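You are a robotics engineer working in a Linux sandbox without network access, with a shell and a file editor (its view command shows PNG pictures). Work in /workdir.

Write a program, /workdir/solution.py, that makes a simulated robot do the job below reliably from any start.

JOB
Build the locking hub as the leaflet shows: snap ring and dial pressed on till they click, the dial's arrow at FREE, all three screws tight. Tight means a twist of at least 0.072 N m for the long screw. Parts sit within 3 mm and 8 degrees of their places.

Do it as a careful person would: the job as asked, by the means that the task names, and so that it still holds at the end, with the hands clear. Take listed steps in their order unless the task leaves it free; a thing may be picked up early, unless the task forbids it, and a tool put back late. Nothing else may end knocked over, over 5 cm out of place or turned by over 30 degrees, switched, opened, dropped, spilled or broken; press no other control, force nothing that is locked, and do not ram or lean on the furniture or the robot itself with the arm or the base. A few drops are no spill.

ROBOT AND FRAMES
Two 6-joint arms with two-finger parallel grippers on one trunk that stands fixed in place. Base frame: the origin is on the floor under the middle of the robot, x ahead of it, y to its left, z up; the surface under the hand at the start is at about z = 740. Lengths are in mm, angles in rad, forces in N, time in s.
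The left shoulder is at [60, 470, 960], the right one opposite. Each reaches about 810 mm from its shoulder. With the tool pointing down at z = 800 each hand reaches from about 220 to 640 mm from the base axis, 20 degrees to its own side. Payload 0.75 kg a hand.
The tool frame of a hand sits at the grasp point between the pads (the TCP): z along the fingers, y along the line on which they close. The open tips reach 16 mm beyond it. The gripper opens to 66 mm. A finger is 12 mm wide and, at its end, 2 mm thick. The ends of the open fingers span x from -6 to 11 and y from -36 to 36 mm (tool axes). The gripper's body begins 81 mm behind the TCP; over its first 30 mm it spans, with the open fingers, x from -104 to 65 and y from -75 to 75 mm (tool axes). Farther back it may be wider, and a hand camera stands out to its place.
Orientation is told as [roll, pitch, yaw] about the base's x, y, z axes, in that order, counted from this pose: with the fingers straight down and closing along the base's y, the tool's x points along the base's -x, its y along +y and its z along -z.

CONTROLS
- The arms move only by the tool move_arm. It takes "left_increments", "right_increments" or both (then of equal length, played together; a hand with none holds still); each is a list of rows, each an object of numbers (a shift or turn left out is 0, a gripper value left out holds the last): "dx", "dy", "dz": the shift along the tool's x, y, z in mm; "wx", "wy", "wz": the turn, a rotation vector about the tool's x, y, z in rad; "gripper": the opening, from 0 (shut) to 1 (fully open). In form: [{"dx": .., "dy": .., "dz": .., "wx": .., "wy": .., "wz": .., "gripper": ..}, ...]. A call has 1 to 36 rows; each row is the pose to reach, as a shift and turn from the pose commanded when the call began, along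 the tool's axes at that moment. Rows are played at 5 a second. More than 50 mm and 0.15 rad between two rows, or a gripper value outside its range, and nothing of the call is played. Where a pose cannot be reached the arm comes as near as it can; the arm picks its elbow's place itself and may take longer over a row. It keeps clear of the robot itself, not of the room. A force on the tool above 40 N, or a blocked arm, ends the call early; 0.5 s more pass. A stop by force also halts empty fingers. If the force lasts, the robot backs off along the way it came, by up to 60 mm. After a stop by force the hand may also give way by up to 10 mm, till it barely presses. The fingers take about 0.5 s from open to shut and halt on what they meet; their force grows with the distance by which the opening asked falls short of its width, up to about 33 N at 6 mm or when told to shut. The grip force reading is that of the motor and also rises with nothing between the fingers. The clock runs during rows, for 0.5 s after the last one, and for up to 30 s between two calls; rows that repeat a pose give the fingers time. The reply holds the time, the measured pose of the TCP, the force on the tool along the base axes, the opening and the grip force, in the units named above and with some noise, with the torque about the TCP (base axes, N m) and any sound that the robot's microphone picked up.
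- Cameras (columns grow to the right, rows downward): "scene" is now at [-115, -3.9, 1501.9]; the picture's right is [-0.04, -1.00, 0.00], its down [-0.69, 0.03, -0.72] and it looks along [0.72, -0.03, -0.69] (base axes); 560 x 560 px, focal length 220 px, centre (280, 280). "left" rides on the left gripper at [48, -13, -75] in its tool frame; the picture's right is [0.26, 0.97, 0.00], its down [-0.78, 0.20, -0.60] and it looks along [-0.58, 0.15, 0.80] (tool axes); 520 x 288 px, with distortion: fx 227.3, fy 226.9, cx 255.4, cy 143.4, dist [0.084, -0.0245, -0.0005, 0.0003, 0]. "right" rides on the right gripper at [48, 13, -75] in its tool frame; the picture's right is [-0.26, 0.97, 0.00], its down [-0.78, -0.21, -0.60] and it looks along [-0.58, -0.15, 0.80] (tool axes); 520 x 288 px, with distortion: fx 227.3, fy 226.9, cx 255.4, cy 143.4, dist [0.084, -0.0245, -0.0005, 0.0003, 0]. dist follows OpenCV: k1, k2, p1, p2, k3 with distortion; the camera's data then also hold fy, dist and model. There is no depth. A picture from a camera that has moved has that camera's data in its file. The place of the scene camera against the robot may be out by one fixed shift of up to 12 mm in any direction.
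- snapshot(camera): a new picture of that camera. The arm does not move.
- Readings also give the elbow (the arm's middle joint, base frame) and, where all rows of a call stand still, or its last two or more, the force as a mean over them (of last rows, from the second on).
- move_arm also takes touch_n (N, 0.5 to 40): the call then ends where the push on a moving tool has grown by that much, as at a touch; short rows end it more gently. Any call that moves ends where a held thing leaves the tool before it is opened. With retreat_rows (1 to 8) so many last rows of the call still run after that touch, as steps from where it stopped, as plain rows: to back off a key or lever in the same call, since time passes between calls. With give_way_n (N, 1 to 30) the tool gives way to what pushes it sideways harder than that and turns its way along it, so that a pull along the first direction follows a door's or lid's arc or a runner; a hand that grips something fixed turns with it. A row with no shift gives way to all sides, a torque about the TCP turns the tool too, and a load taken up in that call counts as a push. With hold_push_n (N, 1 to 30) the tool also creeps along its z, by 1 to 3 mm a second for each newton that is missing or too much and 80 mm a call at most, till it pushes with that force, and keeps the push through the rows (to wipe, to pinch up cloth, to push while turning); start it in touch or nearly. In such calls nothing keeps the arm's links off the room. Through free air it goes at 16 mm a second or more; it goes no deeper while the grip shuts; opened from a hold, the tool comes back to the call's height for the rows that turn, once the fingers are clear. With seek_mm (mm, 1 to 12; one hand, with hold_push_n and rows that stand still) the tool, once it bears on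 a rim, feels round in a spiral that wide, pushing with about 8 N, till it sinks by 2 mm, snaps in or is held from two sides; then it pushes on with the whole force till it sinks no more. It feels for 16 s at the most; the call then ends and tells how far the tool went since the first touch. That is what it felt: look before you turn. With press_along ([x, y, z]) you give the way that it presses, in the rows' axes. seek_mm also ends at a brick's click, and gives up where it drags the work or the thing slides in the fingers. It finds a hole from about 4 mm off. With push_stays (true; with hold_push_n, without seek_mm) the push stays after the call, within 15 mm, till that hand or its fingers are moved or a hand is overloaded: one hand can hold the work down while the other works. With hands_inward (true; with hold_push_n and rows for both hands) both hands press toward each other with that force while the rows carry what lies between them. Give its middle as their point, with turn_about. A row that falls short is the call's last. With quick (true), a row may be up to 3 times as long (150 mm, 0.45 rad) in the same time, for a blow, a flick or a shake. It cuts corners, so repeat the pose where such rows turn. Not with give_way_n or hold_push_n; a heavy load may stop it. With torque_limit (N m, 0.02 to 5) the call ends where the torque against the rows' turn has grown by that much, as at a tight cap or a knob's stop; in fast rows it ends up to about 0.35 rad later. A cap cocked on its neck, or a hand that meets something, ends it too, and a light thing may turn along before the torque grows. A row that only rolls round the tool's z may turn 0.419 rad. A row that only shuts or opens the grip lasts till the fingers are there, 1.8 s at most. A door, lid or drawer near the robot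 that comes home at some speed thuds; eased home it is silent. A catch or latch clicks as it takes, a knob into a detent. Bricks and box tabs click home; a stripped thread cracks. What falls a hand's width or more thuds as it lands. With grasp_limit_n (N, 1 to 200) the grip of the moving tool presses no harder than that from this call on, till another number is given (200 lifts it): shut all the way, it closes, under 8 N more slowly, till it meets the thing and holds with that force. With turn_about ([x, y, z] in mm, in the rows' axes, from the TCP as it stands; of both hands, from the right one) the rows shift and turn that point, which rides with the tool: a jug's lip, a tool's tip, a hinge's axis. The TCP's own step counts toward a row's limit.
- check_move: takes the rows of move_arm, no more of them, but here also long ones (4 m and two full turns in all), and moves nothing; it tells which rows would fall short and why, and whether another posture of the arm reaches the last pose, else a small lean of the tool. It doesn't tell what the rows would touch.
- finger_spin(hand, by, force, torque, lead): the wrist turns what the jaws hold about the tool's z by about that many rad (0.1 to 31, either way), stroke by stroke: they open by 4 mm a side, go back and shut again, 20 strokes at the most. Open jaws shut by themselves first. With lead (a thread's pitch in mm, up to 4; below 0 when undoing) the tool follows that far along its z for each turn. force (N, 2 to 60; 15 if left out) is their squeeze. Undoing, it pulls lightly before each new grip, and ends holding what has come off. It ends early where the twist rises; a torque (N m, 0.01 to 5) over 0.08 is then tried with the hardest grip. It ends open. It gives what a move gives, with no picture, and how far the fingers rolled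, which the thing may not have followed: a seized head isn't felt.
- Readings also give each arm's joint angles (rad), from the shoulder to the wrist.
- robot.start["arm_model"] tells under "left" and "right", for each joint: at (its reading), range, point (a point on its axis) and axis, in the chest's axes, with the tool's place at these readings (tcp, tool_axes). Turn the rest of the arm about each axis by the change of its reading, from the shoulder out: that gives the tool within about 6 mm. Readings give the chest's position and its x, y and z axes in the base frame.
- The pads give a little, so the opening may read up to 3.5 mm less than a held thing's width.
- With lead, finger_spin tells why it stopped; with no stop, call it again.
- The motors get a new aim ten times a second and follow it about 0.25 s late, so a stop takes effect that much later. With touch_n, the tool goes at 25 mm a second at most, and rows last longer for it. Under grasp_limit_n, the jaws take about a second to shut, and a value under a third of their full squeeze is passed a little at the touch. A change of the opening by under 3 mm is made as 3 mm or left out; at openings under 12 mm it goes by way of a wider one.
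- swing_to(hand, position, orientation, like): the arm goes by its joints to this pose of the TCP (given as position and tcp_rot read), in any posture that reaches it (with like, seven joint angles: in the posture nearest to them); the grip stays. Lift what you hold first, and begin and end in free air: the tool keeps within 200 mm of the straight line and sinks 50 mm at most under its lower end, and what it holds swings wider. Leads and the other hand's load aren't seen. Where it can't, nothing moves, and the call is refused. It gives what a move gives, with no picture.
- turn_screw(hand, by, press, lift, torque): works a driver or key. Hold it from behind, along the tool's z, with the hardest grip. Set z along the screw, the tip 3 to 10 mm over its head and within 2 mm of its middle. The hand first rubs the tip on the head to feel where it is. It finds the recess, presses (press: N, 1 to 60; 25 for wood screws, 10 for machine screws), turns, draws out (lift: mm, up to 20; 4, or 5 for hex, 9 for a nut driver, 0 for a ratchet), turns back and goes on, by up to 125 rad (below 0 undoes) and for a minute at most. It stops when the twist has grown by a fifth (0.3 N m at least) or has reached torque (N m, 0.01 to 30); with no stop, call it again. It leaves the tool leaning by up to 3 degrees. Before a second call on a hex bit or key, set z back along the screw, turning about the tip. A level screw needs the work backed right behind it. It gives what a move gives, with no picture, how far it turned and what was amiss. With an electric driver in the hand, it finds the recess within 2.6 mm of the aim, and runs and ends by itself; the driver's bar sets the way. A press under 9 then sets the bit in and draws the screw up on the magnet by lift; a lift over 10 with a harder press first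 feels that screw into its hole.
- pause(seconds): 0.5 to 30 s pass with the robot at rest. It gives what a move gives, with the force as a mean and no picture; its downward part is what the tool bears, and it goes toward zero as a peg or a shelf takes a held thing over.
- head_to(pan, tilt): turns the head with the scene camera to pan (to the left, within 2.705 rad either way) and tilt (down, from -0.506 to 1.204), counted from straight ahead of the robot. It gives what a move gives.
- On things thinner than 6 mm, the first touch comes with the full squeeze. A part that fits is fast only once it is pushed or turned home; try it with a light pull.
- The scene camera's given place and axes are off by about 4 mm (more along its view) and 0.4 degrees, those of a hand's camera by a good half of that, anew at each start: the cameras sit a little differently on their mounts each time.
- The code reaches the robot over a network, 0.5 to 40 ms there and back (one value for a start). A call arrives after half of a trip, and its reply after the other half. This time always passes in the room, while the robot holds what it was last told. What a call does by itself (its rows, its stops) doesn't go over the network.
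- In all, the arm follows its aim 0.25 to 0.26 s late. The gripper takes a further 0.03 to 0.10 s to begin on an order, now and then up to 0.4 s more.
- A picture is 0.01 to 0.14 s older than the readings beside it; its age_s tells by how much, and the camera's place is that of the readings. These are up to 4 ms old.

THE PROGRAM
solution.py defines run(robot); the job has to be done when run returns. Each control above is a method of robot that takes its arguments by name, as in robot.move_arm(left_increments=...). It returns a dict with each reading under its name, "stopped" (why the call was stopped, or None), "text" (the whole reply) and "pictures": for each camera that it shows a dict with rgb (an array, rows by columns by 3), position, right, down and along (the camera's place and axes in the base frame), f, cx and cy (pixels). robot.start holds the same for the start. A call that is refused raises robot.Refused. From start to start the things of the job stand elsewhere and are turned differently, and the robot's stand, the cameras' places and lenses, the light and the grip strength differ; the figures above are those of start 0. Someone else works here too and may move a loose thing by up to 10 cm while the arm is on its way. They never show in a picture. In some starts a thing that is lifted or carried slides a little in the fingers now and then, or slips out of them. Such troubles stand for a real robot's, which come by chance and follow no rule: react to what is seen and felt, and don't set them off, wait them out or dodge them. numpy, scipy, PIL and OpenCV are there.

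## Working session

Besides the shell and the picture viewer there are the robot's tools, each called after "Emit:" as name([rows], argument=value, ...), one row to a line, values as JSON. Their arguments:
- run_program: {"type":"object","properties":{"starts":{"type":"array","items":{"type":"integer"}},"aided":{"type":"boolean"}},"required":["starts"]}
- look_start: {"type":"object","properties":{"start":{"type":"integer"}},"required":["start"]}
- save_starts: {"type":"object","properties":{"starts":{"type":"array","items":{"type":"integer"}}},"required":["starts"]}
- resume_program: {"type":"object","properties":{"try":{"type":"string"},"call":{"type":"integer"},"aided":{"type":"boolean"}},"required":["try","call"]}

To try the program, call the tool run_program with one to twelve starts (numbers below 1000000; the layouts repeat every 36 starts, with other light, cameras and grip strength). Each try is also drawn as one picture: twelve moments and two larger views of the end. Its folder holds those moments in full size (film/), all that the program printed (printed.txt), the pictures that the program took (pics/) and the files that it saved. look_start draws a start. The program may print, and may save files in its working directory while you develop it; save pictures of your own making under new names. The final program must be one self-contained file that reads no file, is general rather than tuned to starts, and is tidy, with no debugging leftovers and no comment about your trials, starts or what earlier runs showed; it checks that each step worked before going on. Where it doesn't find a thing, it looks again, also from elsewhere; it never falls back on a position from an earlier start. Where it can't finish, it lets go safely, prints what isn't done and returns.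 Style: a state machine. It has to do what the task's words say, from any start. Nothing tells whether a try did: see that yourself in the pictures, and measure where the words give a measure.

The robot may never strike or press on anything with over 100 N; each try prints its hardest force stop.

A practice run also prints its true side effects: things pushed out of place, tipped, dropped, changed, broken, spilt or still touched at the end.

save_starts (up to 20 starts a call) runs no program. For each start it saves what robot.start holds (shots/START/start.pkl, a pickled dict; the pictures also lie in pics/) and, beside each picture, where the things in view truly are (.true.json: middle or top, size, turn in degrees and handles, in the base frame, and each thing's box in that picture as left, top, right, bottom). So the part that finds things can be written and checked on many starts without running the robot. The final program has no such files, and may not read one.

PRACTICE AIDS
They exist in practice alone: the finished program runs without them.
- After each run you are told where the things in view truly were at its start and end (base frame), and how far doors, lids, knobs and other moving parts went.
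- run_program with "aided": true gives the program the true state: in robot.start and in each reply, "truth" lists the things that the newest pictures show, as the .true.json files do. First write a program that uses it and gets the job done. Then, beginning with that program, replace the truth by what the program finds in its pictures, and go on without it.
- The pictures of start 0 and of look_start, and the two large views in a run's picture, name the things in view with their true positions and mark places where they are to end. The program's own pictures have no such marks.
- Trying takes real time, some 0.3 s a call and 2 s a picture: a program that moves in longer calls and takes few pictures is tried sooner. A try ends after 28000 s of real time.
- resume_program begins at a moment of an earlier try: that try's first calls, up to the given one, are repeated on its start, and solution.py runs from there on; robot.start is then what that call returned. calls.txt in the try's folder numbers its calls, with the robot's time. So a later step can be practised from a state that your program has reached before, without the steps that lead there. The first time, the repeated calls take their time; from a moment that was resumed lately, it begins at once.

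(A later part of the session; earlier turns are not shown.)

```bash
cd /workdir; sed -n 280,328p src/k_job.py; cat src/h_work.py
```

```text
        second, ray = arm.look(), unit(part.pose[:3, 3] - first.pose[:3, 3])
        doubts = {part: doubt(sigmas * [0.7, 0.7, 1, 1, 1, 0.6], part, pose(part.pose[:3, 3])),
                  first: doubt(STILL, first, part.pose)}
        fit = max((Fit([part], [first, second], doubts, (6, 4, 2), {part: shifted(part.pose, ray * depth)}, hiding=clutter)
                   for depth in np.arange(-16, 17, 4)), key=lambda fit: fit.score(first) + fit.score(second))
        say('  second pic', second.index, 'score', np.array([fit.score(first), fit.score(second)]), np.round(untwist(inv(part.pose) @ fit.poses[part]) * DEG, 1), fit.poses[part][:3, 3])
        note(fit)
        if min(fit.score(first), fit.score(second)) < UNSEEN or fit.score() < FAINT:
            self.doubt_place(part)
            raise Trouble("the two views of the %s do not agree" % part.name)
        part.pose = keep_turn(part, fit.poses[part], part.pose)
        return self.pick

    def pick(self):
        """Takes the part and lifts it."""
        part, arm, grip = self.part, self.move.arm, self.move.grip
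        T, flat = part.pose @ grip, lying(part.pose)
        bearing = 8.0 if part.shape is COVER else 4.0 * (flat or part.low > part.lowest)
        span = 5.0 if flat and part.shape is SCREW else part.span
        arm.grip(part.opening, 1)
        way = arm.approach(T, PINCH, 0.8 if part.shape is COVER else 1.2, 8.0, 18.0, self.way_up())
        arm.follow([way(height) for height in (6, 4, 2, 0)], free=not bearing)
        if bearing:
            arm.press(shifted(T, UP * (arm.miss(T, PINCH)[2] - 1.0)), PINCH, -UP * bearing, rows=2)
        say('  miss', arm.miss(T, PINCH))
        if arm.grip(0, grasp_limit_n=part.squeeze):
            arm.grip(0)
        if bearing:
            arm.relax()
        say('  width', arm.width, 'force', arm.squeeze)
        shallow = part.shape is COVER and arm.width < 39.6 and not self.move.dragged
        if abs(arm.width - span + 1.0) > np.clip(0.22 * span, 1.7, 3.5) or arm.squeeze < 4.0 or shallow:
            self.doubt_place(part)
            raise Trouble("the fingers missed the " + part.name)
        held = inv(arm.tool) @ part.pose
        held[1, 3] -= apply(held @ grip, PINCH)[1]
        lift, arm.held, part.pose = self.lift(part), Hold(part, held, arm.width), None
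        part.leads = []
        if self.move.dragged:
            return self.drag
        if part is self.driver:
            self.driver_rest = arm.q, held
        arm.rise(lift)
        self.in_hand(arm, [arm.look()])
        return self.tighten if part is self.driver else self.insert if self.move.place is None else self.set_down

    def drag(self):
        """Draws the part over the table to where it can be lifted."""
        arm = self.move.arm


# ---------------------------------------------------------------- the bench

OFFSET_DOUBT = np.array([0.03, 0.015, 0.02, 0.035, 0.04, 0.035, 8.0, 8.0, 5.0])
SIGHTING_DOUBT = [0.25, 0.25, 0.3, 0.003, 0.003, 0.002]
SURE, SEEN, FAINT, UNSEEN = 0.72, 0.55, 0.44, 0.33
ROOM = 22.0
TRUNK = block(np.eye(4), 886.0, half=(166, 800))
TABLE_TOP = block(pose([500, 0, 0]), TABLE, half=(900, 900))
HEAD_ROOM = block(pose([500, 0, 0]), 840.0, half=(900, 900))
FINGER_GAP = 17.0
OVER_COVER = 56.4
SHOVE_STEP, SHOVE_GAP = 4.0, 8.0


def keep_turn(part, T, like):
    """Of the poses in which a part looks just as at T, the one that is turned most like another."""
    turn = yaw_of(inv(T) @ like)
    return T @ pose(R=rot_z(turn - wrap(turn, part.period) if part.period else turn))


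class Hold:
    """A part in a hand, with its pose in the tool's frame."""

    def __init__(self, part, pose, width):
        self.part, self.pose, self.width = part, pose, width

    def nose(self):
        return (self.pose @ self.part.nose)[:3, 3]


class Move:
    """How a part is taken next, and where to: to a place on the table, or, with none, to the hub at some turn."""

    def __init__(self, worth, arm, grip, turn=0.0, place=None, dragged=False):
        self.worth, self.arm, self.grip, self.turn, self.place, self.dragged = worth, arm, grip, turn, place, dragged
        self.axes = None


NO_MOVE = Move(-9.0, None, None)


def best_move(moves):
    return max(moves, key=lambda move: move.worth, default=NO_MOVE)


class Bench:
    """What is known of the bench and of the arms' errors, and the ways that the hands can take over it."""

    def __init__(self, robot):
        left, right = self.arms = [Arm(robot, "left"), Arm(robot, "right")]
        left.partner, right.partner = right, left
        self.parts, self.driver, self.fitted = list_parts(), make_driver(), []
        self.base, self.sightings = Thing(BASE, None), []
        self.floors, self.holders, self.tall = [], {}, [HEAD_ROOM]
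        self.tabletop, self.margin = None, None
        self.setbacks, self.chance = 0, np.random.default_rng(0)

    def loose(self):
        return [part for part in (*self.parts, self.driver) if part not in self.fitted]

    def whim(self, shape=()):
        """Something to add to the worth of choices, so that after a setback another one gets its turn."""
        return self.chance.normal(0, min(0.06 * self.setbacks, 0.25), shape)

    # -- room

    def outline(self, part, shrink=0.0):
        hull = part.hull(part.pose)
        middle = hull.mean(0)
        if lying(part.pose):
            along = rot_z(np.arctan2(part.pose[1, 2], part.pose[0, 2]))
            return block(pose(middle, along), hull[:, 2].max(), half=(part.height / 2, part.radius))
        return block(pose(middle), hull[:, 2].max() - shrink, np.hypot(*(hull - middle)[:, :2].T).max() - shrink)

    def surroundings(self, without=None):
        """All that the hands have to keep clear of, but for the hub."""
        loose = [part for part in self.loose() if part is not without and part.pose is not None]
        return [TABLE_TOP, TRUNK, *self.floors, *self.holders.values(), *self.tall, *map(self.outline, loose)]

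    def hub(self, shrink=0.0):
        """The hub as far as it is built."""
        if self.base.pose is None:
            return []
        T = self.base.pose
        return [block(T, FLANGE - 18, half=(59, 71)), block(T, FLANGE - shrink, 48), block(T, FLANGE + 33 - shrink, 9),
                *[self.outline(part, shrink) for part in self.fitted]]

    def blocks(self, without=None):
        return self.surroundings(without) + self.hub()

    def grounds(self):
        """What a part could rest on."""
        plate = block(self.base.pose, FLANGE - 22, half=(59, 71))
        return np.array([TABLE_TOP, *self.floors, plate, block(self.base.pose, FLANGE, 48)])

    def grounded(self, part):
        """A part's pose, moved onto what it rests on if it was measured a little over or under that."""
        hull, grounds = part.hull(part.pose), self.grounds()
        lowest = hull[hull[:, 2].argmin()]
        place = lowest if part.leans(part.pose) else hull.mean(0)
        rises = grounds[gaps(np.r_[place[:2], TABLE - 1], grounds) < 0, 6] - lowest[2]
        rise = min(rises[rises > rises.max() - 7], key=abs)
        return shifted(part.pose, UP * rise) if -7 < rise < 10 and part is not self.driver else part.pose

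    def routes(self, arm, T, opening):
        """Paths to a pose: those with room enough, from the lowest on, and at last the roomiest."""
        points, blocks = bulk(arm, opening or 0.0), self.blocks(arm.held and arm.held.part)

        def room(poses):
            return np.minimum(clearance(poses, points, blocks), apart(poses, points, arm.partner) - 10.0).min()

        tight, routes = min(ROOM, room(np.array([arm.tool, T])) + 5.0), []
        for detour, levels in (([], (0, *range(810, 1021, 30))), ([arm.rest], (0, 900, 990))):
            for level in levels:
                stops = [arm.raised(arm.tool, level), *detour, arm.raised(T, level)]
                across = [q for a, b in zip(stops, stops[1:]) for q in arm.joint_path(arm.joints(a), arm.joints(b))]
                path = arm.line_path(arm.tool, stops[0], 25.0) + across + arm.line_path(stops[-1], T, 20.0)
                routes.append((min(room(np.array([arm.true_pose(q) for q in across])), ROOM if level or detour else tight), path))
                if routes[-1][0] >= ROOM:
                    yield path
                    if level > 880:
                        break
        yield max(routes, key=lambda route: route[0])[1]

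    def travel(self, arm, goals, opening=None):
        """Takes a hand, over everything on the way, to a pose or to the first of some poses that it can get to."""
        blocks, first = self.blocks(arm.held and arm.held.part), None
        if not len(goals):
            raise Trouble("there is no room for the hand")
        for T in np.reshape(goals, (-1, 4, 4))[:10]:
            narrow = arm.held or clearance(T, bulk(arm, opening or 0.0), blocks) < ROOM - 5.0
            near = arm.raised(T, T[2, 3] + 20.0) if narrow else T
            paths = self.routes(arm, near, opening)
            first = first or (T, narrow, next(self.routes(arm, near, opening)))
            path = next(filter(arm.can_follow, paths), None)
            if path:
                break
        else:
            T, narrow, path = first
            say('  NO CHECKED WAY')
        stopped = arm.follow(path, opening)
        if stopped == OUT_OF_REACH or narrow and not stopped:
            stopped = norm(arm.miss(T, PINCH)) > 60.0 or arm.line(T, 8.0)
        if stopped and (stopped != OUT_OF_REACH or norm(arm.miss(T, PINCH)) > 12.0):
            raise Trouble("the hand was stopped on its way")
        return T

    def park(self, arm):
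        self.travel(arm, arm.rest)

    def use(self, arm):
        """Clears the other hand out of this one's way."""
        other = arm.partner
        if other.tool[1, 3] * -other.sign < 370 or other.tool[2, 3] < 940:
            self.park(other)

    # -- the hub, and the arms' errors

    def landmarks(self):
        """What the hub is known by in a picture, and the rest of it."""
        marks = [part for part in self.fitted if part.shape in (BODY, CLUTCH, CAM, COVER)]
        return [self.base, *marks], [part for part in self.fitted if part not in marks]

    def locate(self, arm, picture, q, span, sigmas, hiding=()):
        """Finds the hub in a picture taken with joints q, and takes that into the estimate of the arms' errors."""
        marks, rest = self.landmarks()
        doubts = {picture: doubt(sigmas, picture, self.base.pose)}
        found = peaks(BASE, picture, [self.base.pose], span, 4, self.fitted)
        starts = [self.base.pose @ inv(T) @ picture.pose for T in found]
        fit = max((Fit(marks, [picture], doubts, (8, 5, 3, 2), {picture: start}, hiding=[*rest, *hiding])
                   for start in starts), key=Fit.score)
        say('  hub', arm.side, 'pic', picture.index, 'score %.2f' % fit.score(), untwist(inv(self.base.pose) @ picture.pose @ inv(fit.poses[picture]) @ self.base.pose) * DEG)
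        note(fit)
        if fit.score() < SEEN:
            return None
        picture.pose = fit.poses[picture]
        covariance = 0.3 * fit.covariance(picture) + doubt(SIGHTING_DOUBT, picture, self.base.pose)
        self.sightings.append((arm, q, inv(picture.pose) @ self.base.pose, np.linalg.inv(np.linalg.cholesky(covariance))))
        return picture.pose

    def calibrate(self, base_doubt=1e-3):
        """Finds the arms' errors, and the base's place if that is in doubt, from all sightings of the hub."""
        base = np.r_[self.base.pose[:2, 3], yaw_of(self.base.pose)]
        scale, believed = np.r_[OFFSET_DOUBT, OFFSET_DOUBT, base_doubt * np.array([1, 1, 0.01])], np.r_[np.zeros(18), base]

        def misses(x):
            self.base.pose = pose([x[18], x[19], FLANGE], rot_z(x[20]))
            for arm, offsets in zip(self.arms, (x[:9], x[9:18])):
                arm.offsets, arm.trim = offsets, np.eye(4)
            world = inv(self.base.pose)
            return np.concatenate([(x - believed) / scale] + [weight @ untwist(seen @ world @ arm.true_pose(q) @ arm.mount)
                                                              for arm, q, seen, weight in self.sightings])

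        start = np.r_[self.arms[0].offsets, self.arms[1].offsets, base]
        left = misses(least_squares(misses, start, x_scale=scale, loss="soft_l1", f_scale=2.0, max_nfev=12).x)
        say('  calibrated', len(self.sightings), 'rms %.2f' % np.sqrt((left[21:] ** 2).mean()), *[arm.offsets * np.r_[[100] * 6, 1, 1, 1] for arm in self.arms], self.base.pose[:2, 3])
        for arm in self.arms:
            arm.set_trim(np.eye(4))

    # -- plans

    def free_spots(self, part, dragged):
        """Free places on the table that a part can be carried or dragged to: the roomiest near a few handy points."""
        grid, blocks = self.tabletop, self.blocks(part)[1:]
        room = np.minimum(gaps(grid, blocks).min(1), self.margin - 25.0) - part.radius
        wishes = self.base.pose[:3, 3] * [1, 0, 1] + [[-150, y, 0] for y in (0, 90, -90, 220, -220, 380, -380)]
        merits = [np.minimum(room, 45) - 0.3 * np.linalg.norm(grid - wish, axis=1) - 1e6 * (room < 14) for wish in wishes]
        if dragged:
            way = part.pose[:3, 3] + np.linspace(0, 1, 24)[:, None, None] * (grid - part.pose[:3, 3])
            rooms = gaps(way, blocks).min(2) - part.radius
            barred = (rooms.min(0) < np.minimum(rooms[0] - 1.0, 7.0)) | (room < 10)
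            merits = [np.minimum(room, 25) - np.linalg.norm(grid - arm.shoulder, axis=1) - 1e6 * barred
                      - cost * np.linalg.norm(grid - part.pose[:3, 3], axis=1) for arm in self.arms for cost in (0.2, 0.5, 0.7)]
        return [pose(grid[k]) for k in sorted({int(merit.argmax()) for merit in merits if merit.max() > -1e5})]

    def comfort(self, part, poses, lift, opening):
        """For each arm, how comfortable these poses are for the hand that takes a part."""
        outside, hub = self.surroundings(part), self.hub(1.5)
        return np.array([ease(arm, poses, lift, hand_points(opening), outside, hub) for arm in self.arms])

    def route(self, part):
        """The first move of the best way to bring a part home: at once, or set down once or twice on the way."""
        grips, worth, lifts = all_grips(part)

        def turned(E):
            return np.array([np.roll(E, -k, 1) for k in range(len(HEADINGS))])

        def both(A, B, allowed=lifts):
            return np.where((np.minimum(A, B) >= 0) & allowed, np.minimum(A, B) + 0.15 * np.maximum(A, B) + worth, -9)

        def best(value, step=1, spot=None, dragged=False):
            value = value + self.whim(value.shape) / 2 + self.whim((2, 1, 1))
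            k, side, heading, j = np.unravel_index(value.argmax(), value.shape)
            place = None if spot is None else spot @ TURNS[k]
            return Move(value.max(), self.arms[side], grips[heading, j], HEADINGS[k * step], place, dragged)

        here = self.comfort(part, part.pose @ grips, self.lift(part) + 5, part.opening)
        here = np.minimum(here, np.maximum(here - 1.2 * abs((part.pose @ grips)[..., 2, 1]), 0))
        step = max(1, round(part.period / HEADINGS[1]))
        homes = turned(self.comfort(part, self.goal(part, part.free) @ grips, part.entry - part.free + 25, part.span + 4))[::step]
        moves = [best(both(here, homes), step)]
        if moves[0].worth < 1.5 and part.shape is not SCREW:
            slides = not lifts.all() and part.pose[2, 3] < TABLE + 4
            spots = [(spot, dragged) for dragged in (False, True)[:1 + slides] for spot in self.free_spots(part, dragged)]
            tables = [turned(self.comfort(part, spot @ grips, 30, part.opening)) for spot, _ in spots]
            last = [both(E, homes.max(0)).max((1, 2, 3)) for E in tables]
            slight = (abs(wrap(HEADINGS - yaw_of(part.pose))) < 0.6)[:, None, None, None]
            for (spot, dragged), E, end in zip(spots, tables, last):
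                first = both(here, E, slight if dragged else lifts)
                further = [(E, end), max(zip(tables, last), key=lambda pair: pair[1].max())]
                later = np.array([max(np.minimum(both(A, B).max((1, 2, 3)), e).max() for B, e in further) for A in E])
                toil = dragged * norm((spot - part.pose)[:2, 3]) / 1000
                for cost, onward in ((0.35 + toil, end[:, None, None, None]), (0.7 + toil, later[:, None, None, None])):
                    moves.append(best(np.minimum(first, onward) + 0.1 * (first + onward - 4) - cost, 1, spot, dragged))
        return best_move(moves)

    def raising(self, part, T):
        """The first move for a rod that lies at T: slantwise to the hub or to stand on the table, or else to lie handier."""
        grips, moves = lying_grips(part, T), []
        slantwise = grips[:, 2, 2] < -0.48

        def comfort(places, lift=30.0):
            return self.comfort(part, places[:, None] @ grips, lift, part.opening)

        def low(places):
            E = comfort(places)
            return E + 0.7 * (E >= 0)

        release = part.free + max(part.low - min(map(tips_height, grips[slantwise])), 0)
        homes = np.where(slantwise, comfort(self.goal(part, release) @ TURNS, part.entry - release + 25), -1)
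        here, options = low(T[None]), [(0.0, [None] * len(TURNS), homes)]
        for spot in self.free_spots(part, False):
            places = np.array([part.laid(turn[:3, :3] @ T[:3, :3], spot[:3, 3]) for turn in TURNS])
            onward = np.minimum(low(places), homes.max(1, keepdims=True)).max((0, 2))
            options.append((0.7, places, np.minimum(low(places), onward[:, None])))
            if part.shape is PIN:
                options.append((0.4, spot @ TURNS, np.where(slantwise, comfort(spot @ TURNS), -1)))
        for cost, places, E in options:
            value = np.where(np.minimum(here, E) >= 0, np.minimum(here, E) + 0.15 * (here + E - 4), -9) - cost
            value += 0.6 * -grips[:, 2, 2] * slantwise + self.whim(value.shape) / 2
            side, k, j = np.unravel_index(value.argmax(), value.shape)
            moves.append(Move(value.max(), self.arms[side], grips[j], HEADINGS[k], places[k]))
        return best_move(moves)

    def shove_along(self, part, way):
        """The longest and handiest push along a direction that the shut fingertips can give a part."""
        middle, points, others = part.hull(part.pose).mean(0), hand_points(0.0), self.blocks(part)
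        steps, moves = np.outer(np.arange(-part.radius - 45, 60, SHOVE_STEP), way), []
        rooms = gaps(middle + steps[steps @ way > 0], others[1:]).min(1) - part.radius
        most = np.append(rooms < min(rooms[0] - 2.0, 6.0), True).argmax()
        for arm, turn, lean in product(self.arms, np.arange(-0.6, 0.61, 0.15), LEANS[1::2] if most > 6 else []):
            T = pinch_pose(middle + UP * 0.2 * part.height, arm.azimuth(middle) + turn, lean)
            poses = shifted(np.tile(T, (len(steps), 1, 1)), steps)
            poses = poses[max((clearance(poses, points, [self.outline(part)]) < 6.0).argmax() - 1, 0):][:most]
            comfort = ease(arm, poses, 20, points, others, self.hub())
            count = np.append(comfort < 0, True).argmax()
            if count > 6:
                moves.append(Move(count / 10 + comfort[:count].mean() - 0.3 * lean, arm, inv(part.pose) @ poses[0],
                                  place=shifted(part.pose, way * (SHOVE_STEP * (count - 1) - SHOVE_GAP))))
        return best_move(moves)

    def shoving(self, part):
        """For a part that no hand can take: the push that leaves it best placed."""
        start, moves = part.pose, [self.shove_along(part, polar(1.0, angle)) for angle in HEADINGS[::2]]
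        for move in moves:
            if move.arm:
                part.pose, remoteness = move.place, min(norm(move.place[:3, 3] - arm.shoulder) for arm in self.arms)
                move.worth, part.pose = max(self.route(part).worth, -0.8) + 0.1 * move.worth + 1 - remoteness / 500, start
        return best_move(moves)

    def way_down(self, arm, grip):
        """The handiest place at which the held part can be stood on the table with this grip."""
        part, moves = arm.held.part, []
        for spot in self.free_spots(part, False):
            comfort = ease(arm, spot @ TURNS @ grip, 30, hand_points(part.opening), self.surroundings(), self.hub())
            moves.append(Move(comfort.max() + self.whim(), arm, grip, 0.0, spot @ TURNS[comfort.argmax()]))
        return best_move(moves)

    def finger_stroke(self, screw):
        """The hand and the poses with which the fingers turn a screw farthest in one stroke."""
        T = self.goal(screw, OVER_COVER - screw.low)
        points, blocks = hand_points(FINGER_GAP), self.surroundings()
        strokes = [(arm, lean, longest_arc(arm, swing(arm, T, grip_pose(screw, 0, lean)), points, blocks, 4.0))
                   for arm in self.arms for lean in LEANS[2:]]
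        arm, _, poses = max(strokes, key=lambda stroke: min(SWING_STEP * len(stroke[2]), 2.0) - stroke[1] + self.whim())
        say('  stroke', arm.side, 'lean', _, 'span', round(np.degrees(SWING_STEP * len(poses))))
        return arm, poses[max(len(poses) // 2 - 18, 0):][:36]

    def driver_grip(self, screws):
        """The grip on the driver with which it can try these screws at most turns of their recesses."""
        driver, blocks, moves = self.driver, self.surroundings(self.driver), []
        for arm in self.arms:
            for lean in np.arange(0.3, 1.16, 0.05):
                grips = np.array([grip_pose(driver, heading, lean) for heading in HEADINGS])
                comfort = ease(arm, driver.pose @ grips, 50, hand_points(driver.opening), blocks, self.hub())
                arcs = [longest_arc(arm, swing(arm, self.goal(screw, driver.entry + 3), grips[0]),
                                    hand_points(driver.span), blocks) for screw in screws]
                for grip, value in zip(grips[comfort > 0], comfort[comfort > 0]):
                    share = sum(screw.tried_by(yaw_of(arc[0] @ inv(grip)), SWING_STEP * len(arc))[screw.untried].mean()
                                for screw, arc in zip(screws, arcs) if len(arc))
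                    spare = sum(min(SWING_STEP * len(arc), 2.1) for arc in arcs) / len(arcs)
                    moves.append(Move(share + 0.3 * spare + 0.3 * value - 0.5 * lean + self.whim(), arm, grip))
        return best_move(moves)

    def lift(self, part):
        """How far a part must rise to be clear of what it stands in or on."""
        blocks = np.array(self.blocks(part))
        under = gaps(np.r_[part.pose[:2, 3], TABLE - 1], blocks) < 0
        return max(20.0, blocks[under, 6].max() + 8.0 - part.pose[2, 3])

    def goal(self, part, height, turn=0.0):
        """The pose of a part that is lined up with its mate, at a height over the flange."""
        mate = next((other for other in self.fitted if other.shape is part.mate), self.base)
        frame = self.base.pose if mate is self.base else mate.pose @ inv(mate.home)
        place = apply(frame, [*part.home[:2, 3], part.entry])
        return pose([place[0], place[1], FLANGE + height], rot_z(yaw_of(self.base.pose) + turn))

    def vantage(self, arm, part, R):
        """Poses with about these axes from which the hand's camera sees a part a little from the side, the best first."""
        blocks, clutter, hull = self.blocks(), Clutter(self.blocks(part)), part.hull(part.pose)
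        P = np.vstack([hull[1::2], 0.3 * hull[::2] + 0.7 * hull[1::2], 0.7 * hull[::2] + 0.3 * hull[1::2]])
        top, views = apply(part.pose, [0, 0, (0.5 if lying(part.pose) else 0.8) * part.height]), []
        for turn, nod, side, ahead in product((0, 0.5, -0.5), (0, 0.3, 0.55), (45, -45), (0, 14)):
            axes = rot_z(turn) @ R @ rot_y(nod)
            T = watch_pose(arm, axes, top + axes @ [-ahead, side, 0], 135 + part.radius, blocks)
            seen = np.mean([arm.sees(T, P + shift) for shift in 5 * np.vstack([np.eye(3), -np.eye(3)])], 0)
            seen = (seen * ~clutter.hides(P, apply(T, arm.mount[:3, 3]))).mean()
            views.append((abs(turn) + 0.8 * nod + T[2, 3] / 100 - 4 * seen - 0.1 * min(arm.slack(T), 0) + 3 * self.whim(), T))
        return ranked(views)

    def views_down(self, arm, point):
        """Poses from which a hand's camera looks straight down on a point from close by, the best first."""
        points, blocks, views = hand_points(OPENING), self.blocks(), []
        for heading, lean, ahead in product(HEADINGS[::2], np.arange(-0.7, 0, 0.1), (-18, 0, 18)):
            R, sight = tool_axes(heading, lean), np.array([ahead, 0.0, 38.0]) - arm.mount[:3, 3]
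            T = pose(point - R @ (arm.mount[:3, 3] + sight), R)
            views.append((np.arccos(-unit(sight) @ R[2]) + 0.001 * abs(ahead) + self.whim() / 3, T))
        return [(cost, T) for cost, T in views if arm.slack(T) > 4 and clearance(T, points, blocks) > 8]

    def posts(self, arm, target, unlike=None):
        """Where the other hand can watch this one at work on a point, the best first; maybe unlike a camera's place."""
        eye, points, blocks = arm.partner, hand_points(OPENING)[::2, :3], self.blocks(arm.held and arm.held.part)
        hand = apply(arm.tool, points)
        hand, spindle, posts = np.vstack([hand, hand + UP * 50, hand - UP * 25]), [self.hub()[2]], []
        off_centre = norm((target - self.base.pose[:3, 3])[:2]) > 8
        for distance in (200, 225, 250, 300):
            for turn, lean, T in viewpoints(eye, (target + self.base.pose[:3, 3]) / 2, distance, blocks):
                room, ray = cdist(apply(T, points), hand).min(), unit(apply(T, eye.mount[:3, 3]) - target)
                crosswise = abs(unit(ray[:2]) @ arm.tool[:2, 1])
                hidden = off_centre and gaps(target + ray * np.arange(15, 60, 5)[:, None], spindle).min() < 8
                worth = min(room, 62) / 10 + 2 * crosswise - 2 * hidden - 2 * abs(lean - 0.45) - 0.4 * abs(turn) - distance / 80
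                if unlike is not None:
                    worth += 8 * min(norm(ray - unit(unlike - target)), 0.7)
                posts.append((3 * self.whim() - worth, T))
        return ranked(posts)
```

```bash
cd /workdir; cat src/b_kin.py src/c_arm.py
```

```text
# ---------------------------------------------------------------- kinematics

TOOL_DOWN = np.diag([-1.0, 1.0, -1.0])
UPPER_ARM = np.array([59.55, 0.0, 300.0])
FOREARM = 300.0
HAND = 199.75
FULL_STRETCH = 598.0
EASY_LOW = np.array([-2.9, -1.7, 0.2, -2.6, -1.7, -2.93])
EASY_HIGH = np.array([2.9, 1.19, 2.98, 2.6, 2.08, 2.93])
LEAST_BEND = 0.2
WRIST_SAG = 8e-3
STIFFNESS = np.array([60.0, 280.0, 270.0, 55.0, 110.0, 6.0])


def tool_axes(heading, lean):
    """Fingers pointing down and, by `lean`, forward along `heading`; they close on a level line."""
    return rot_z(heading) @ rot_y(-lean) @ TOOL_DOWN


def heading_of(T):
    return float(np.arctan2(-T[0, 1], T[1, 1]))


class Chain:
    """The joints of one arm.

    `offsets` holds what the six readings and the shoulder's place are out by, and `trim` the small motion
    that is still to be added where the hand is at work. `bend` tells whether the wrist is bent down (1) or up (-1).
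    """

    def __init__(self, side):
        self.sign = 1.0 if side == "right" else -1.0
        self.shoulder = np.array([60.0, -470.0 * self.sign, 960.0])
        self.offsets, self.trim, self.bend = np.zeros(9), np.eye(4), 1

    def nominal(self, q):
        A = rot_z(self.sign * q[0]) @ rot_y(q[1])
        elbow = self.shoulder + A @ UPPER_ARM
        A = A @ rot_y(q[2])
        wrist = elbow + FOREARM * A[:, 2]
        A = A @ rot_z(self.sign * q[3]) @ rot_y(q[4]) @ rot_z(self.sign * q[5])
        return pose(wrist + HAND * A[:, 2], A)

    def solve(self, T):
        """The joints that give nominal poses, or the stretched arm that comes nearest to them."""
        x, y, z = np.moveaxis(T[..., :3, 3] - HAND * T[..., :3, 2] - self.shoulder, -1, 0)
        upper, bend, d = norm(UPPER_ARM), np.arctan2(UPPER_ARM[0], UPPER_ARM[2]), np.sqrt(x * x + y * y + z * z)
        lift = np.arccos(np.clip((upper ** 2 + d * d - FOREARM ** 2) / (2 * upper * d), -1, 1))
        q0, q1 = np.arctan2(y, x), np.arctan2(np.hypot(x, y), z) - lift - bend
        q2 = np.arccos(np.clip((d * d - upper ** 2 - FOREARM ** 2) / (2 * upper * FOREARM), -1, 1)) + bend
        c, s, cc, ss = np.cos(q0), np.sin(q0), np.cos(q1 + q2), np.sin(q1 + q2)
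        forearm = np.array([[c * cc, s * cc, -ss], [-s, c, 0 * c], [c * ss, s * ss, cc]])
        M = np.einsum("ik...,...kj->ij...", forearm, T[..., :3, :3])
        q4, M = self.bend * np.arccos(np.clip(M[2, 2], -1, 1)), self.bend * M
        return np.stack([self.sign * q0, q1, q2, self.sign * np.arctan2(M[1, 2], M[0, 2]),
                         q4, self.sign * np.arctan2(M[2, 1], -M[2, 0])], -1)

    def error(self, q):
        """True joints less read joints: the offsets, and the wrist giving under the hand's weight."""
        A = rot_y(q[1] + q[2]) @ rot_z(self.sign * q[3])
        moment = np.cross(A @ [np.sin(q[4]), 0, np.cos(q[4])], -UP)
        sag = WRIST_SAG * np.array([0, 0, 0, self.sign * moment @ A[:, 2], moment @ A[:, 1], 0])
        return self.offsets[:6] + sag

    def true_pose(self, q):
        return self.trim @ shifted(self.nominal(q + self.error(q)), self.offsets[6:])

    def joints(self, T):
        """The joint readings at which the tool truly has this pose."""
        q = self.solve(shifted(inv(self.trim) @ T, -self.offsets[6:]))
        return q - self.error(q - self.offsets[:6])

    def strain(self, q, point, force, torque):
        """How far the motors' aims must lead the joints to bear on a point of the tool (N and N m, base axes)."""
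        T, load = self.nominal(q), np.zeros(6)
        for joint, nudge in enumerate(1e-5 * np.eye(6)):
            S = self.nominal(q + nudge)
            load[joint] = (apply(S, point) - apply(T, point)) @ force / 1000 + rot_log(S[:3, :3] @ T[:3, :3].T) @ torque
        return load / 1e-5 / STIFFNESS

    def azimuth(self, point):
        return float(np.arctan2(point[1] - self.shoulder[1], point[0] - self.shoulder[0]))

    def stretch(self, T):
        return np.linalg.norm(T[..., :3, 3] - HAND * T[..., :3, 2] - self.shoulder - self.offsets[6:], axis=-1)

    def slack(self, T):
        """How far poses lie within the arm's easy range, in mm; below zero they lie outside."""
        q, stretch = self.solve(shifted(T, -self.offsets[6:])) - self.offsets[:6], self.stretch(T)
        joints = np.minimum(np.minimum(q - EASY_LOW, EASY_HIGH - q).min(-1), self.bend * q[..., 4] - LEAST_BEND)
        return np.minimum(np.minimum(FULL_STRETCH - stretch, stretch - 190.0), 200.0 * joints)

    def raised(self, T, level):
        """A pose over T at this height at least, drawn toward the shoulder as far as the reach needs."""
        T = shifted(T, UP * max(level - T[2, 3], 0))
        inward = polar(-2.0, self.azimuth(T[:3, 3] - HAND * T[:3, 2]))
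        while self.stretch(T) > FULL_STRETCH + 2.0:
            T = shifted(T, inward)
        return T

    def leant(self, T, point):
        """Pose T, tipped about a point of the tool as far as the reach needs."""
        centre = apply(T, point)
        R = rot_exp(polar(0.01, self.azimuth(centre) - np.pi / 2))
        for _ in range(30):
            if self.stretch(T) < FULL_STRETCH + 3.0:
                break
            T = pose(centre + R @ (T[:3, 3] - centre), R @ T[:3, :3])
        return T


# ---------------------------------------------------------------- arms

OPENING = 66.0
ROW_KEYS = ("dx", "dy", "dz", "wx", "wy", "wz")
FRICTION = np.array([0.0022, 0.014, 0.006, 0.002, 0.003, 0.003])
REVERSAL = np.array([0.0008, 0.004, 0.002, 0.0015, 0.0015, 0.0015])
STICKING = np.array([0.004, 0.018, 0.015, 0.012, 0.015])
OUT_OF_REACH = "out of reach"
PINCH = np.array([3.0, 0.0, 14.0])


class Trouble(Exception):
    """A step did not work out."""


class Arm(Chain):
    """Drives one arm to true poses.

    Each joint trails its motor's aim by a band of friction, so the aim leads in the way that the joint is
    to go. What is left of the miss after a free move goes into `command`, the pose believed commanded.
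    """

    def __init__(self, robot, side):
        super().__init__(side)
        self.robot, self.side = robot, side
        self.mount, self.blank = nominal_mount(self.sign), None
        self.way = np.zeros(6)
        self.held, self.partner, self.heard = None, None, False
        self.rest = pose([300, -400 * self.sign, 980], tool_axes(0.2 * self.sign, 0))
        self.read(robot.start)
        self.goal = self.q.copy()
        self.command = self.nominal(self.q)

    def read(self, reply):
        roll, pitch, yaw = reply[self.side + "_tcp_rot"]
        self.q = self.solve(pose(reply[self.side + "_position"], rot_z(yaw) @ rot_y(pitch) @ rot_x(roll) @ TOOL_DOWN))
        self.tool = self.true_pose(self.q)
        self.width = float(reply[self.side + "_gripper_width"])
        self.squeeze = float(reply[self.side + "_finger_force"])
        self.force = np.array(reply[self.side + "_wrist_force"], float)
        self.reply = reply
        self.heard |= any(line.startswith("heard") and ("snap" in line or "click" in line)
                          for line in reply["text"].splitlines())

    def rows(self, poses):
        """Poses as rows, whose turns run on past half a circle."""
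        steps = [np.zeros(6)]
        for T in poses:
            step = untwist(inv(self.command) @ T)
            other_way = np.r_[step[:3], step[3:] - 2 * np.pi * unit(step[3:])]
            steps.append(min((step, other_way), key=lambda row: norm((row - steps[-1])[3:])))
        return [dict(zip(ROW_KEYS, map(float, step))) for step in steps[1:]]

    def can_follow(self, path):
        """Whether the robot finds a list of joint readings in reach, and clear of itself."""
        rows = self.rows([self.nominal(q) for q in path[::-1 - len(path) // 36][::-1]])
        return "fall short" not in self.robot.check_move(**{self.side + "_increments": rows})["text"]

    def play(self, aims, opening=None, **options):
        """Plays poses as rows; tells why they were stopped, if they were."""
        poses = [self.command]
        for T in aims:
            step = untwist(inv(poses[-1]) @ T)
            n = int(np.ceil(max(norm(step[:3]) / 47.0, norm(step[3:]) / 0.14, 1e-6)))
            poses += [poses[-1] @ twist(step * k / n) for k in range(1, n)] + [T]
        for first in range(1, len(poses), 36):
            chunk = poses[first:first + 36]
            rows = self.rows(chunk)
            if opening is not None:
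                rows[0]["gripper"] = float(np.clip(opening / OPENING, 0, 1))
            self.read(self.robot.move_arm(**{self.side + "_increments": rows}, **options))
            self.partner.read(self.reply)
            self.command = chunk[-1]
            stopped = self.reply["stopped"] or "as far as the arm can" in self.reply["text"] and OUT_OF_REACH
            if stopped:
                self.goal, self.command = self.q.copy(), self.nominal(self.q)
                return stopped
        return None

    def follow(self, path, opening=None, free=True, **options):
        """Runs through a list of joint readings. `free` tells that the tool touches nothing at the end."""
        aims, last = [], self.q if free else self.goal
        for q in path:
            turning = np.where(np.sign(q - last) == self.way, True, abs(q - last) > REVERSAL)
            self.way, last = np.where(turning, np.sign(q - last), self.way), np.where(turning, q, last)
            aims.append(self.nominal(q + FRICTION * self.way))
        self.goal = path[-1]
        stopped = self.play(aims, opening, **options)
        if free and not stopped:
            here, wanted = self.nominal(self.q), self.nominal(self.goal)
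            shift, turn = here[:3, 3] - wanted[:3, 3], rot_log(here[:3, :3] @ wanted[:3, :3].T)
            shift *= 0.5 + 0.5 * abs(shift) / (abs(shift) + 3.0)
            turn *= 0.4 + 0.5 * norm(turn) / (norm(turn) + 0.02)
            self.command = pose(self.command[:3, 3] + shift, rot_exp(turn) @ self.command[:3, :3])
        return stopped

    def line_path(self, start, end, speed):
        """Joint readings along a straight line, `speed` mm apart at most."""
        shift, turn = end[:3, 3] - start[:3, 3], rot_log(start[:3, :3].T @ end[:3, :3])
        n = int(np.ceil(max(norm(shift), 300.0 * norm(turn)) / speed - 1e-6))
        return [self.joints(pose(start[:3, 3] + shift * k / n, start[:3, :3] @ rot_exp(turn * k / n)))
                for k in range(1, n + 1)]

    @staticmethod
    def joint_path(start, end, speed=42.0):
        """Joint readings from one posture to another, easing in and out."""
        n = int(np.ceil((abs(end - start) * [650, 650, 450, 300, 350, 300]).max() / speed)) + 2
        steps = np.cumsum(np.minimum(np.minimum(np.arange(1, n + 1), np.arange(n, 0, -1)), 3.0))
        return [start + (end - start) * s / steps[-1] for s in steps]

    def line(self, T, speed=20.0, opening=None, free=True, **options):
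        path = self.line_path(self.tool if free else self.true_pose(self.goal), T, speed)
        return self.follow(path or [self.joints(T)], opening, free, **options)

    def miss(self, T, point):
        """By how much a point that rides on the tool is off the place where pose T would put it."""
        return apply(self.tool, point) - apply(T, point)

    def lead_in(self, T, point, drop, up):
        """A move of the joints that ends at a pose, coming down with a slight turn so that none of them sticks."""
        centre, turns = apply(T, point), [rot_exp(0.03 * unit(np.array(v) - 1.0)) for v in np.ndindex(3, 3, 3)]
        starts = np.array([pose(centre + up * drop + R @ (T[:3, 3] - centre), R @ T[:3, :3]) for R in turns])
        moves = self.joints(T) - np.array([self.joints(S) for S in starts])
        slip = np.minimum(abs(moves[:, :5]) / STICKING, 1.3)
        overreach = np.maximum(self.stretch(starts) - FULL_STRETCH - 3.0, 0)
        return moves[(slip.min(1) + 0.2 * slip.mean(1) - overreach).argmax()]

    def approach(self, T, point, within, short=3.0, drop=14.0, up=UP):
        """Comes down toward a pose, again and again till a point of the tool stops close over its place.

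        Gives the joint readings on this way as a function of the height over the pose.
        """
        q, move = self.joints(T), self.lead_in(T, point, drop, up)

        def way(height):
            return q - move * height / drop

        for k in range(6):
            if self.follow([way(1.1 * drop)] * 3 + [way(height) for height in np.linspace(drop, short, 6)[1:]]):
                raise Trouble("the hand met something on its way down")
            miss = self.miss(self.true_pose(self.goal), point)
            if norm(miss[:2]) < within + 0.1 * k and abs(miss[2]) < 1.0 + 0.3 * k:
                break
        say('   approach', k, miss @ rot_z(self.azimuth(T[:3, 3])))
        return way

    def sink(self, T, point, until, most):
        """Goes down over a pose till a point of the tool is `until` over its place, or `most` N move it no farther."""
        height, push = self.miss(T, point)[2], 0.0
        while height > until and push <= most:
            if push:
                stopped = self.press(shifted(T, UP * (height - 1.0)), point, -UP * push, rows=2)
            else:
                stopped = self.line(shifted(T, UP * max(height - 6.0, until - 3.0)), 2.5, free=False)
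            before, height = height, self.miss(T, point)[2]
            say('    push %.0f' % push, self.miss(T, point) @ rot_z(self.azimuth(T[:3, 3])), 'F', np.round(self.force @ rot_z(self.azimuth(T[:3, 3]))), 'w', self.width, extra(self.reply)[:80])
            if stopped:
                break
            push = max(push - 3.0, 0.0) if before - height > (0.7 if push else 2.5) else push + 3.0
        return height

    def relax(self):
        """Takes the load off the tool where it stands."""
        self.press(self.tool, PINCH, [0, 0, 0], rows=2)

    def rise(self, by):
        if self.line(self.raised(self.tool, self.tool[2, 3] + by), 6.0):
            raise Trouble("the hand did not come up freely")

    def press(self, T, point, force, torque=(0, 0, 0), rows=1, **options):
        """Aims at a pose, and beyond it by as much as gives this load at a point of the tool and no other."""
        self.goal = self.joints(T)
        lead = FRICTION * self.way + self.strain(self.goal, point, np.array(force, float), np.array(torque, float))
        start, aim = self.solve(self.command), self.goal + lead
        return self.play([self.nominal(start + (aim - start) * k / rows) for k in range(1, rows + 1)], **options)

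    def sweep(self, poses, point, force, **options):
        """Runs through poses while a point of the tool bears on something with this force."""
        aims = []
        for q in map(self.joints, poses):
            self.way, self.goal = np.where(abs(q - self.goal) > REVERSAL, np.sign(q - self.goal), self.way), q
            aims.append(self.nominal(q + FRICTION * self.way + self.strain(q, point, force, np.zeros(3))))
        return self.play(aims, **options)

    def grip(self, opening, rows=3, **options):
        return self.play([self.command] * rows, opening, **options)

    def set_trim(self, trim):
        self.trim = twist(untwist(trim))
        self.tool = self.true_pose(self.q)

    def holds(self):
        """Whether the part that was taken is still between the fingers."""
        return bool(self.held) and self.squeeze > 4.0 and abs(self.width - self.held.width) < 2.0 + 0.1 * self.held.width

    def sees(self, T, P):
        """Which points the camera would see past the open fingers from pose T."""
        return self.blank.clear(self.blank.pixels(apply(inv(T @ self.mount), P)))

    def hulls(self):
        """The corners of the fingers' pieces, and of those of the hand behind them."""
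        fingers = [points for hull in FINGER_HULLS for points in on_fingers(hull, self.width)]
        return [apply(self.tool, points) for points in fingers + HAND_HULLS]

    def learn_camera(self):
        """Measures how the camera sits on the hand, by the open fingers in its picture."""
        score, mount = fit_mount(self.robot.snapshot(camera=self.side)["pictures"][self.side], self.sign, self.width)
        say('mount', self.side, round(score, 2))
        if score > 0.5:
            self.mount = mount
        self.blank = self.look()
        return score > 0.5

    def look(self, *others):
        """A picture from the hand's camera, with its own fingers and these other hands masked."""
        picture = Picture(self.robot.snapshot(camera=self.side)["pictures"][self.side], self.tool @ self.mount, self.side)
        for hull in self.hulls()[:-len(HAND_HULLS)] + [hull for other in others for hull in other.hulls()]:
            picture.cover(hull)
        return picture
```

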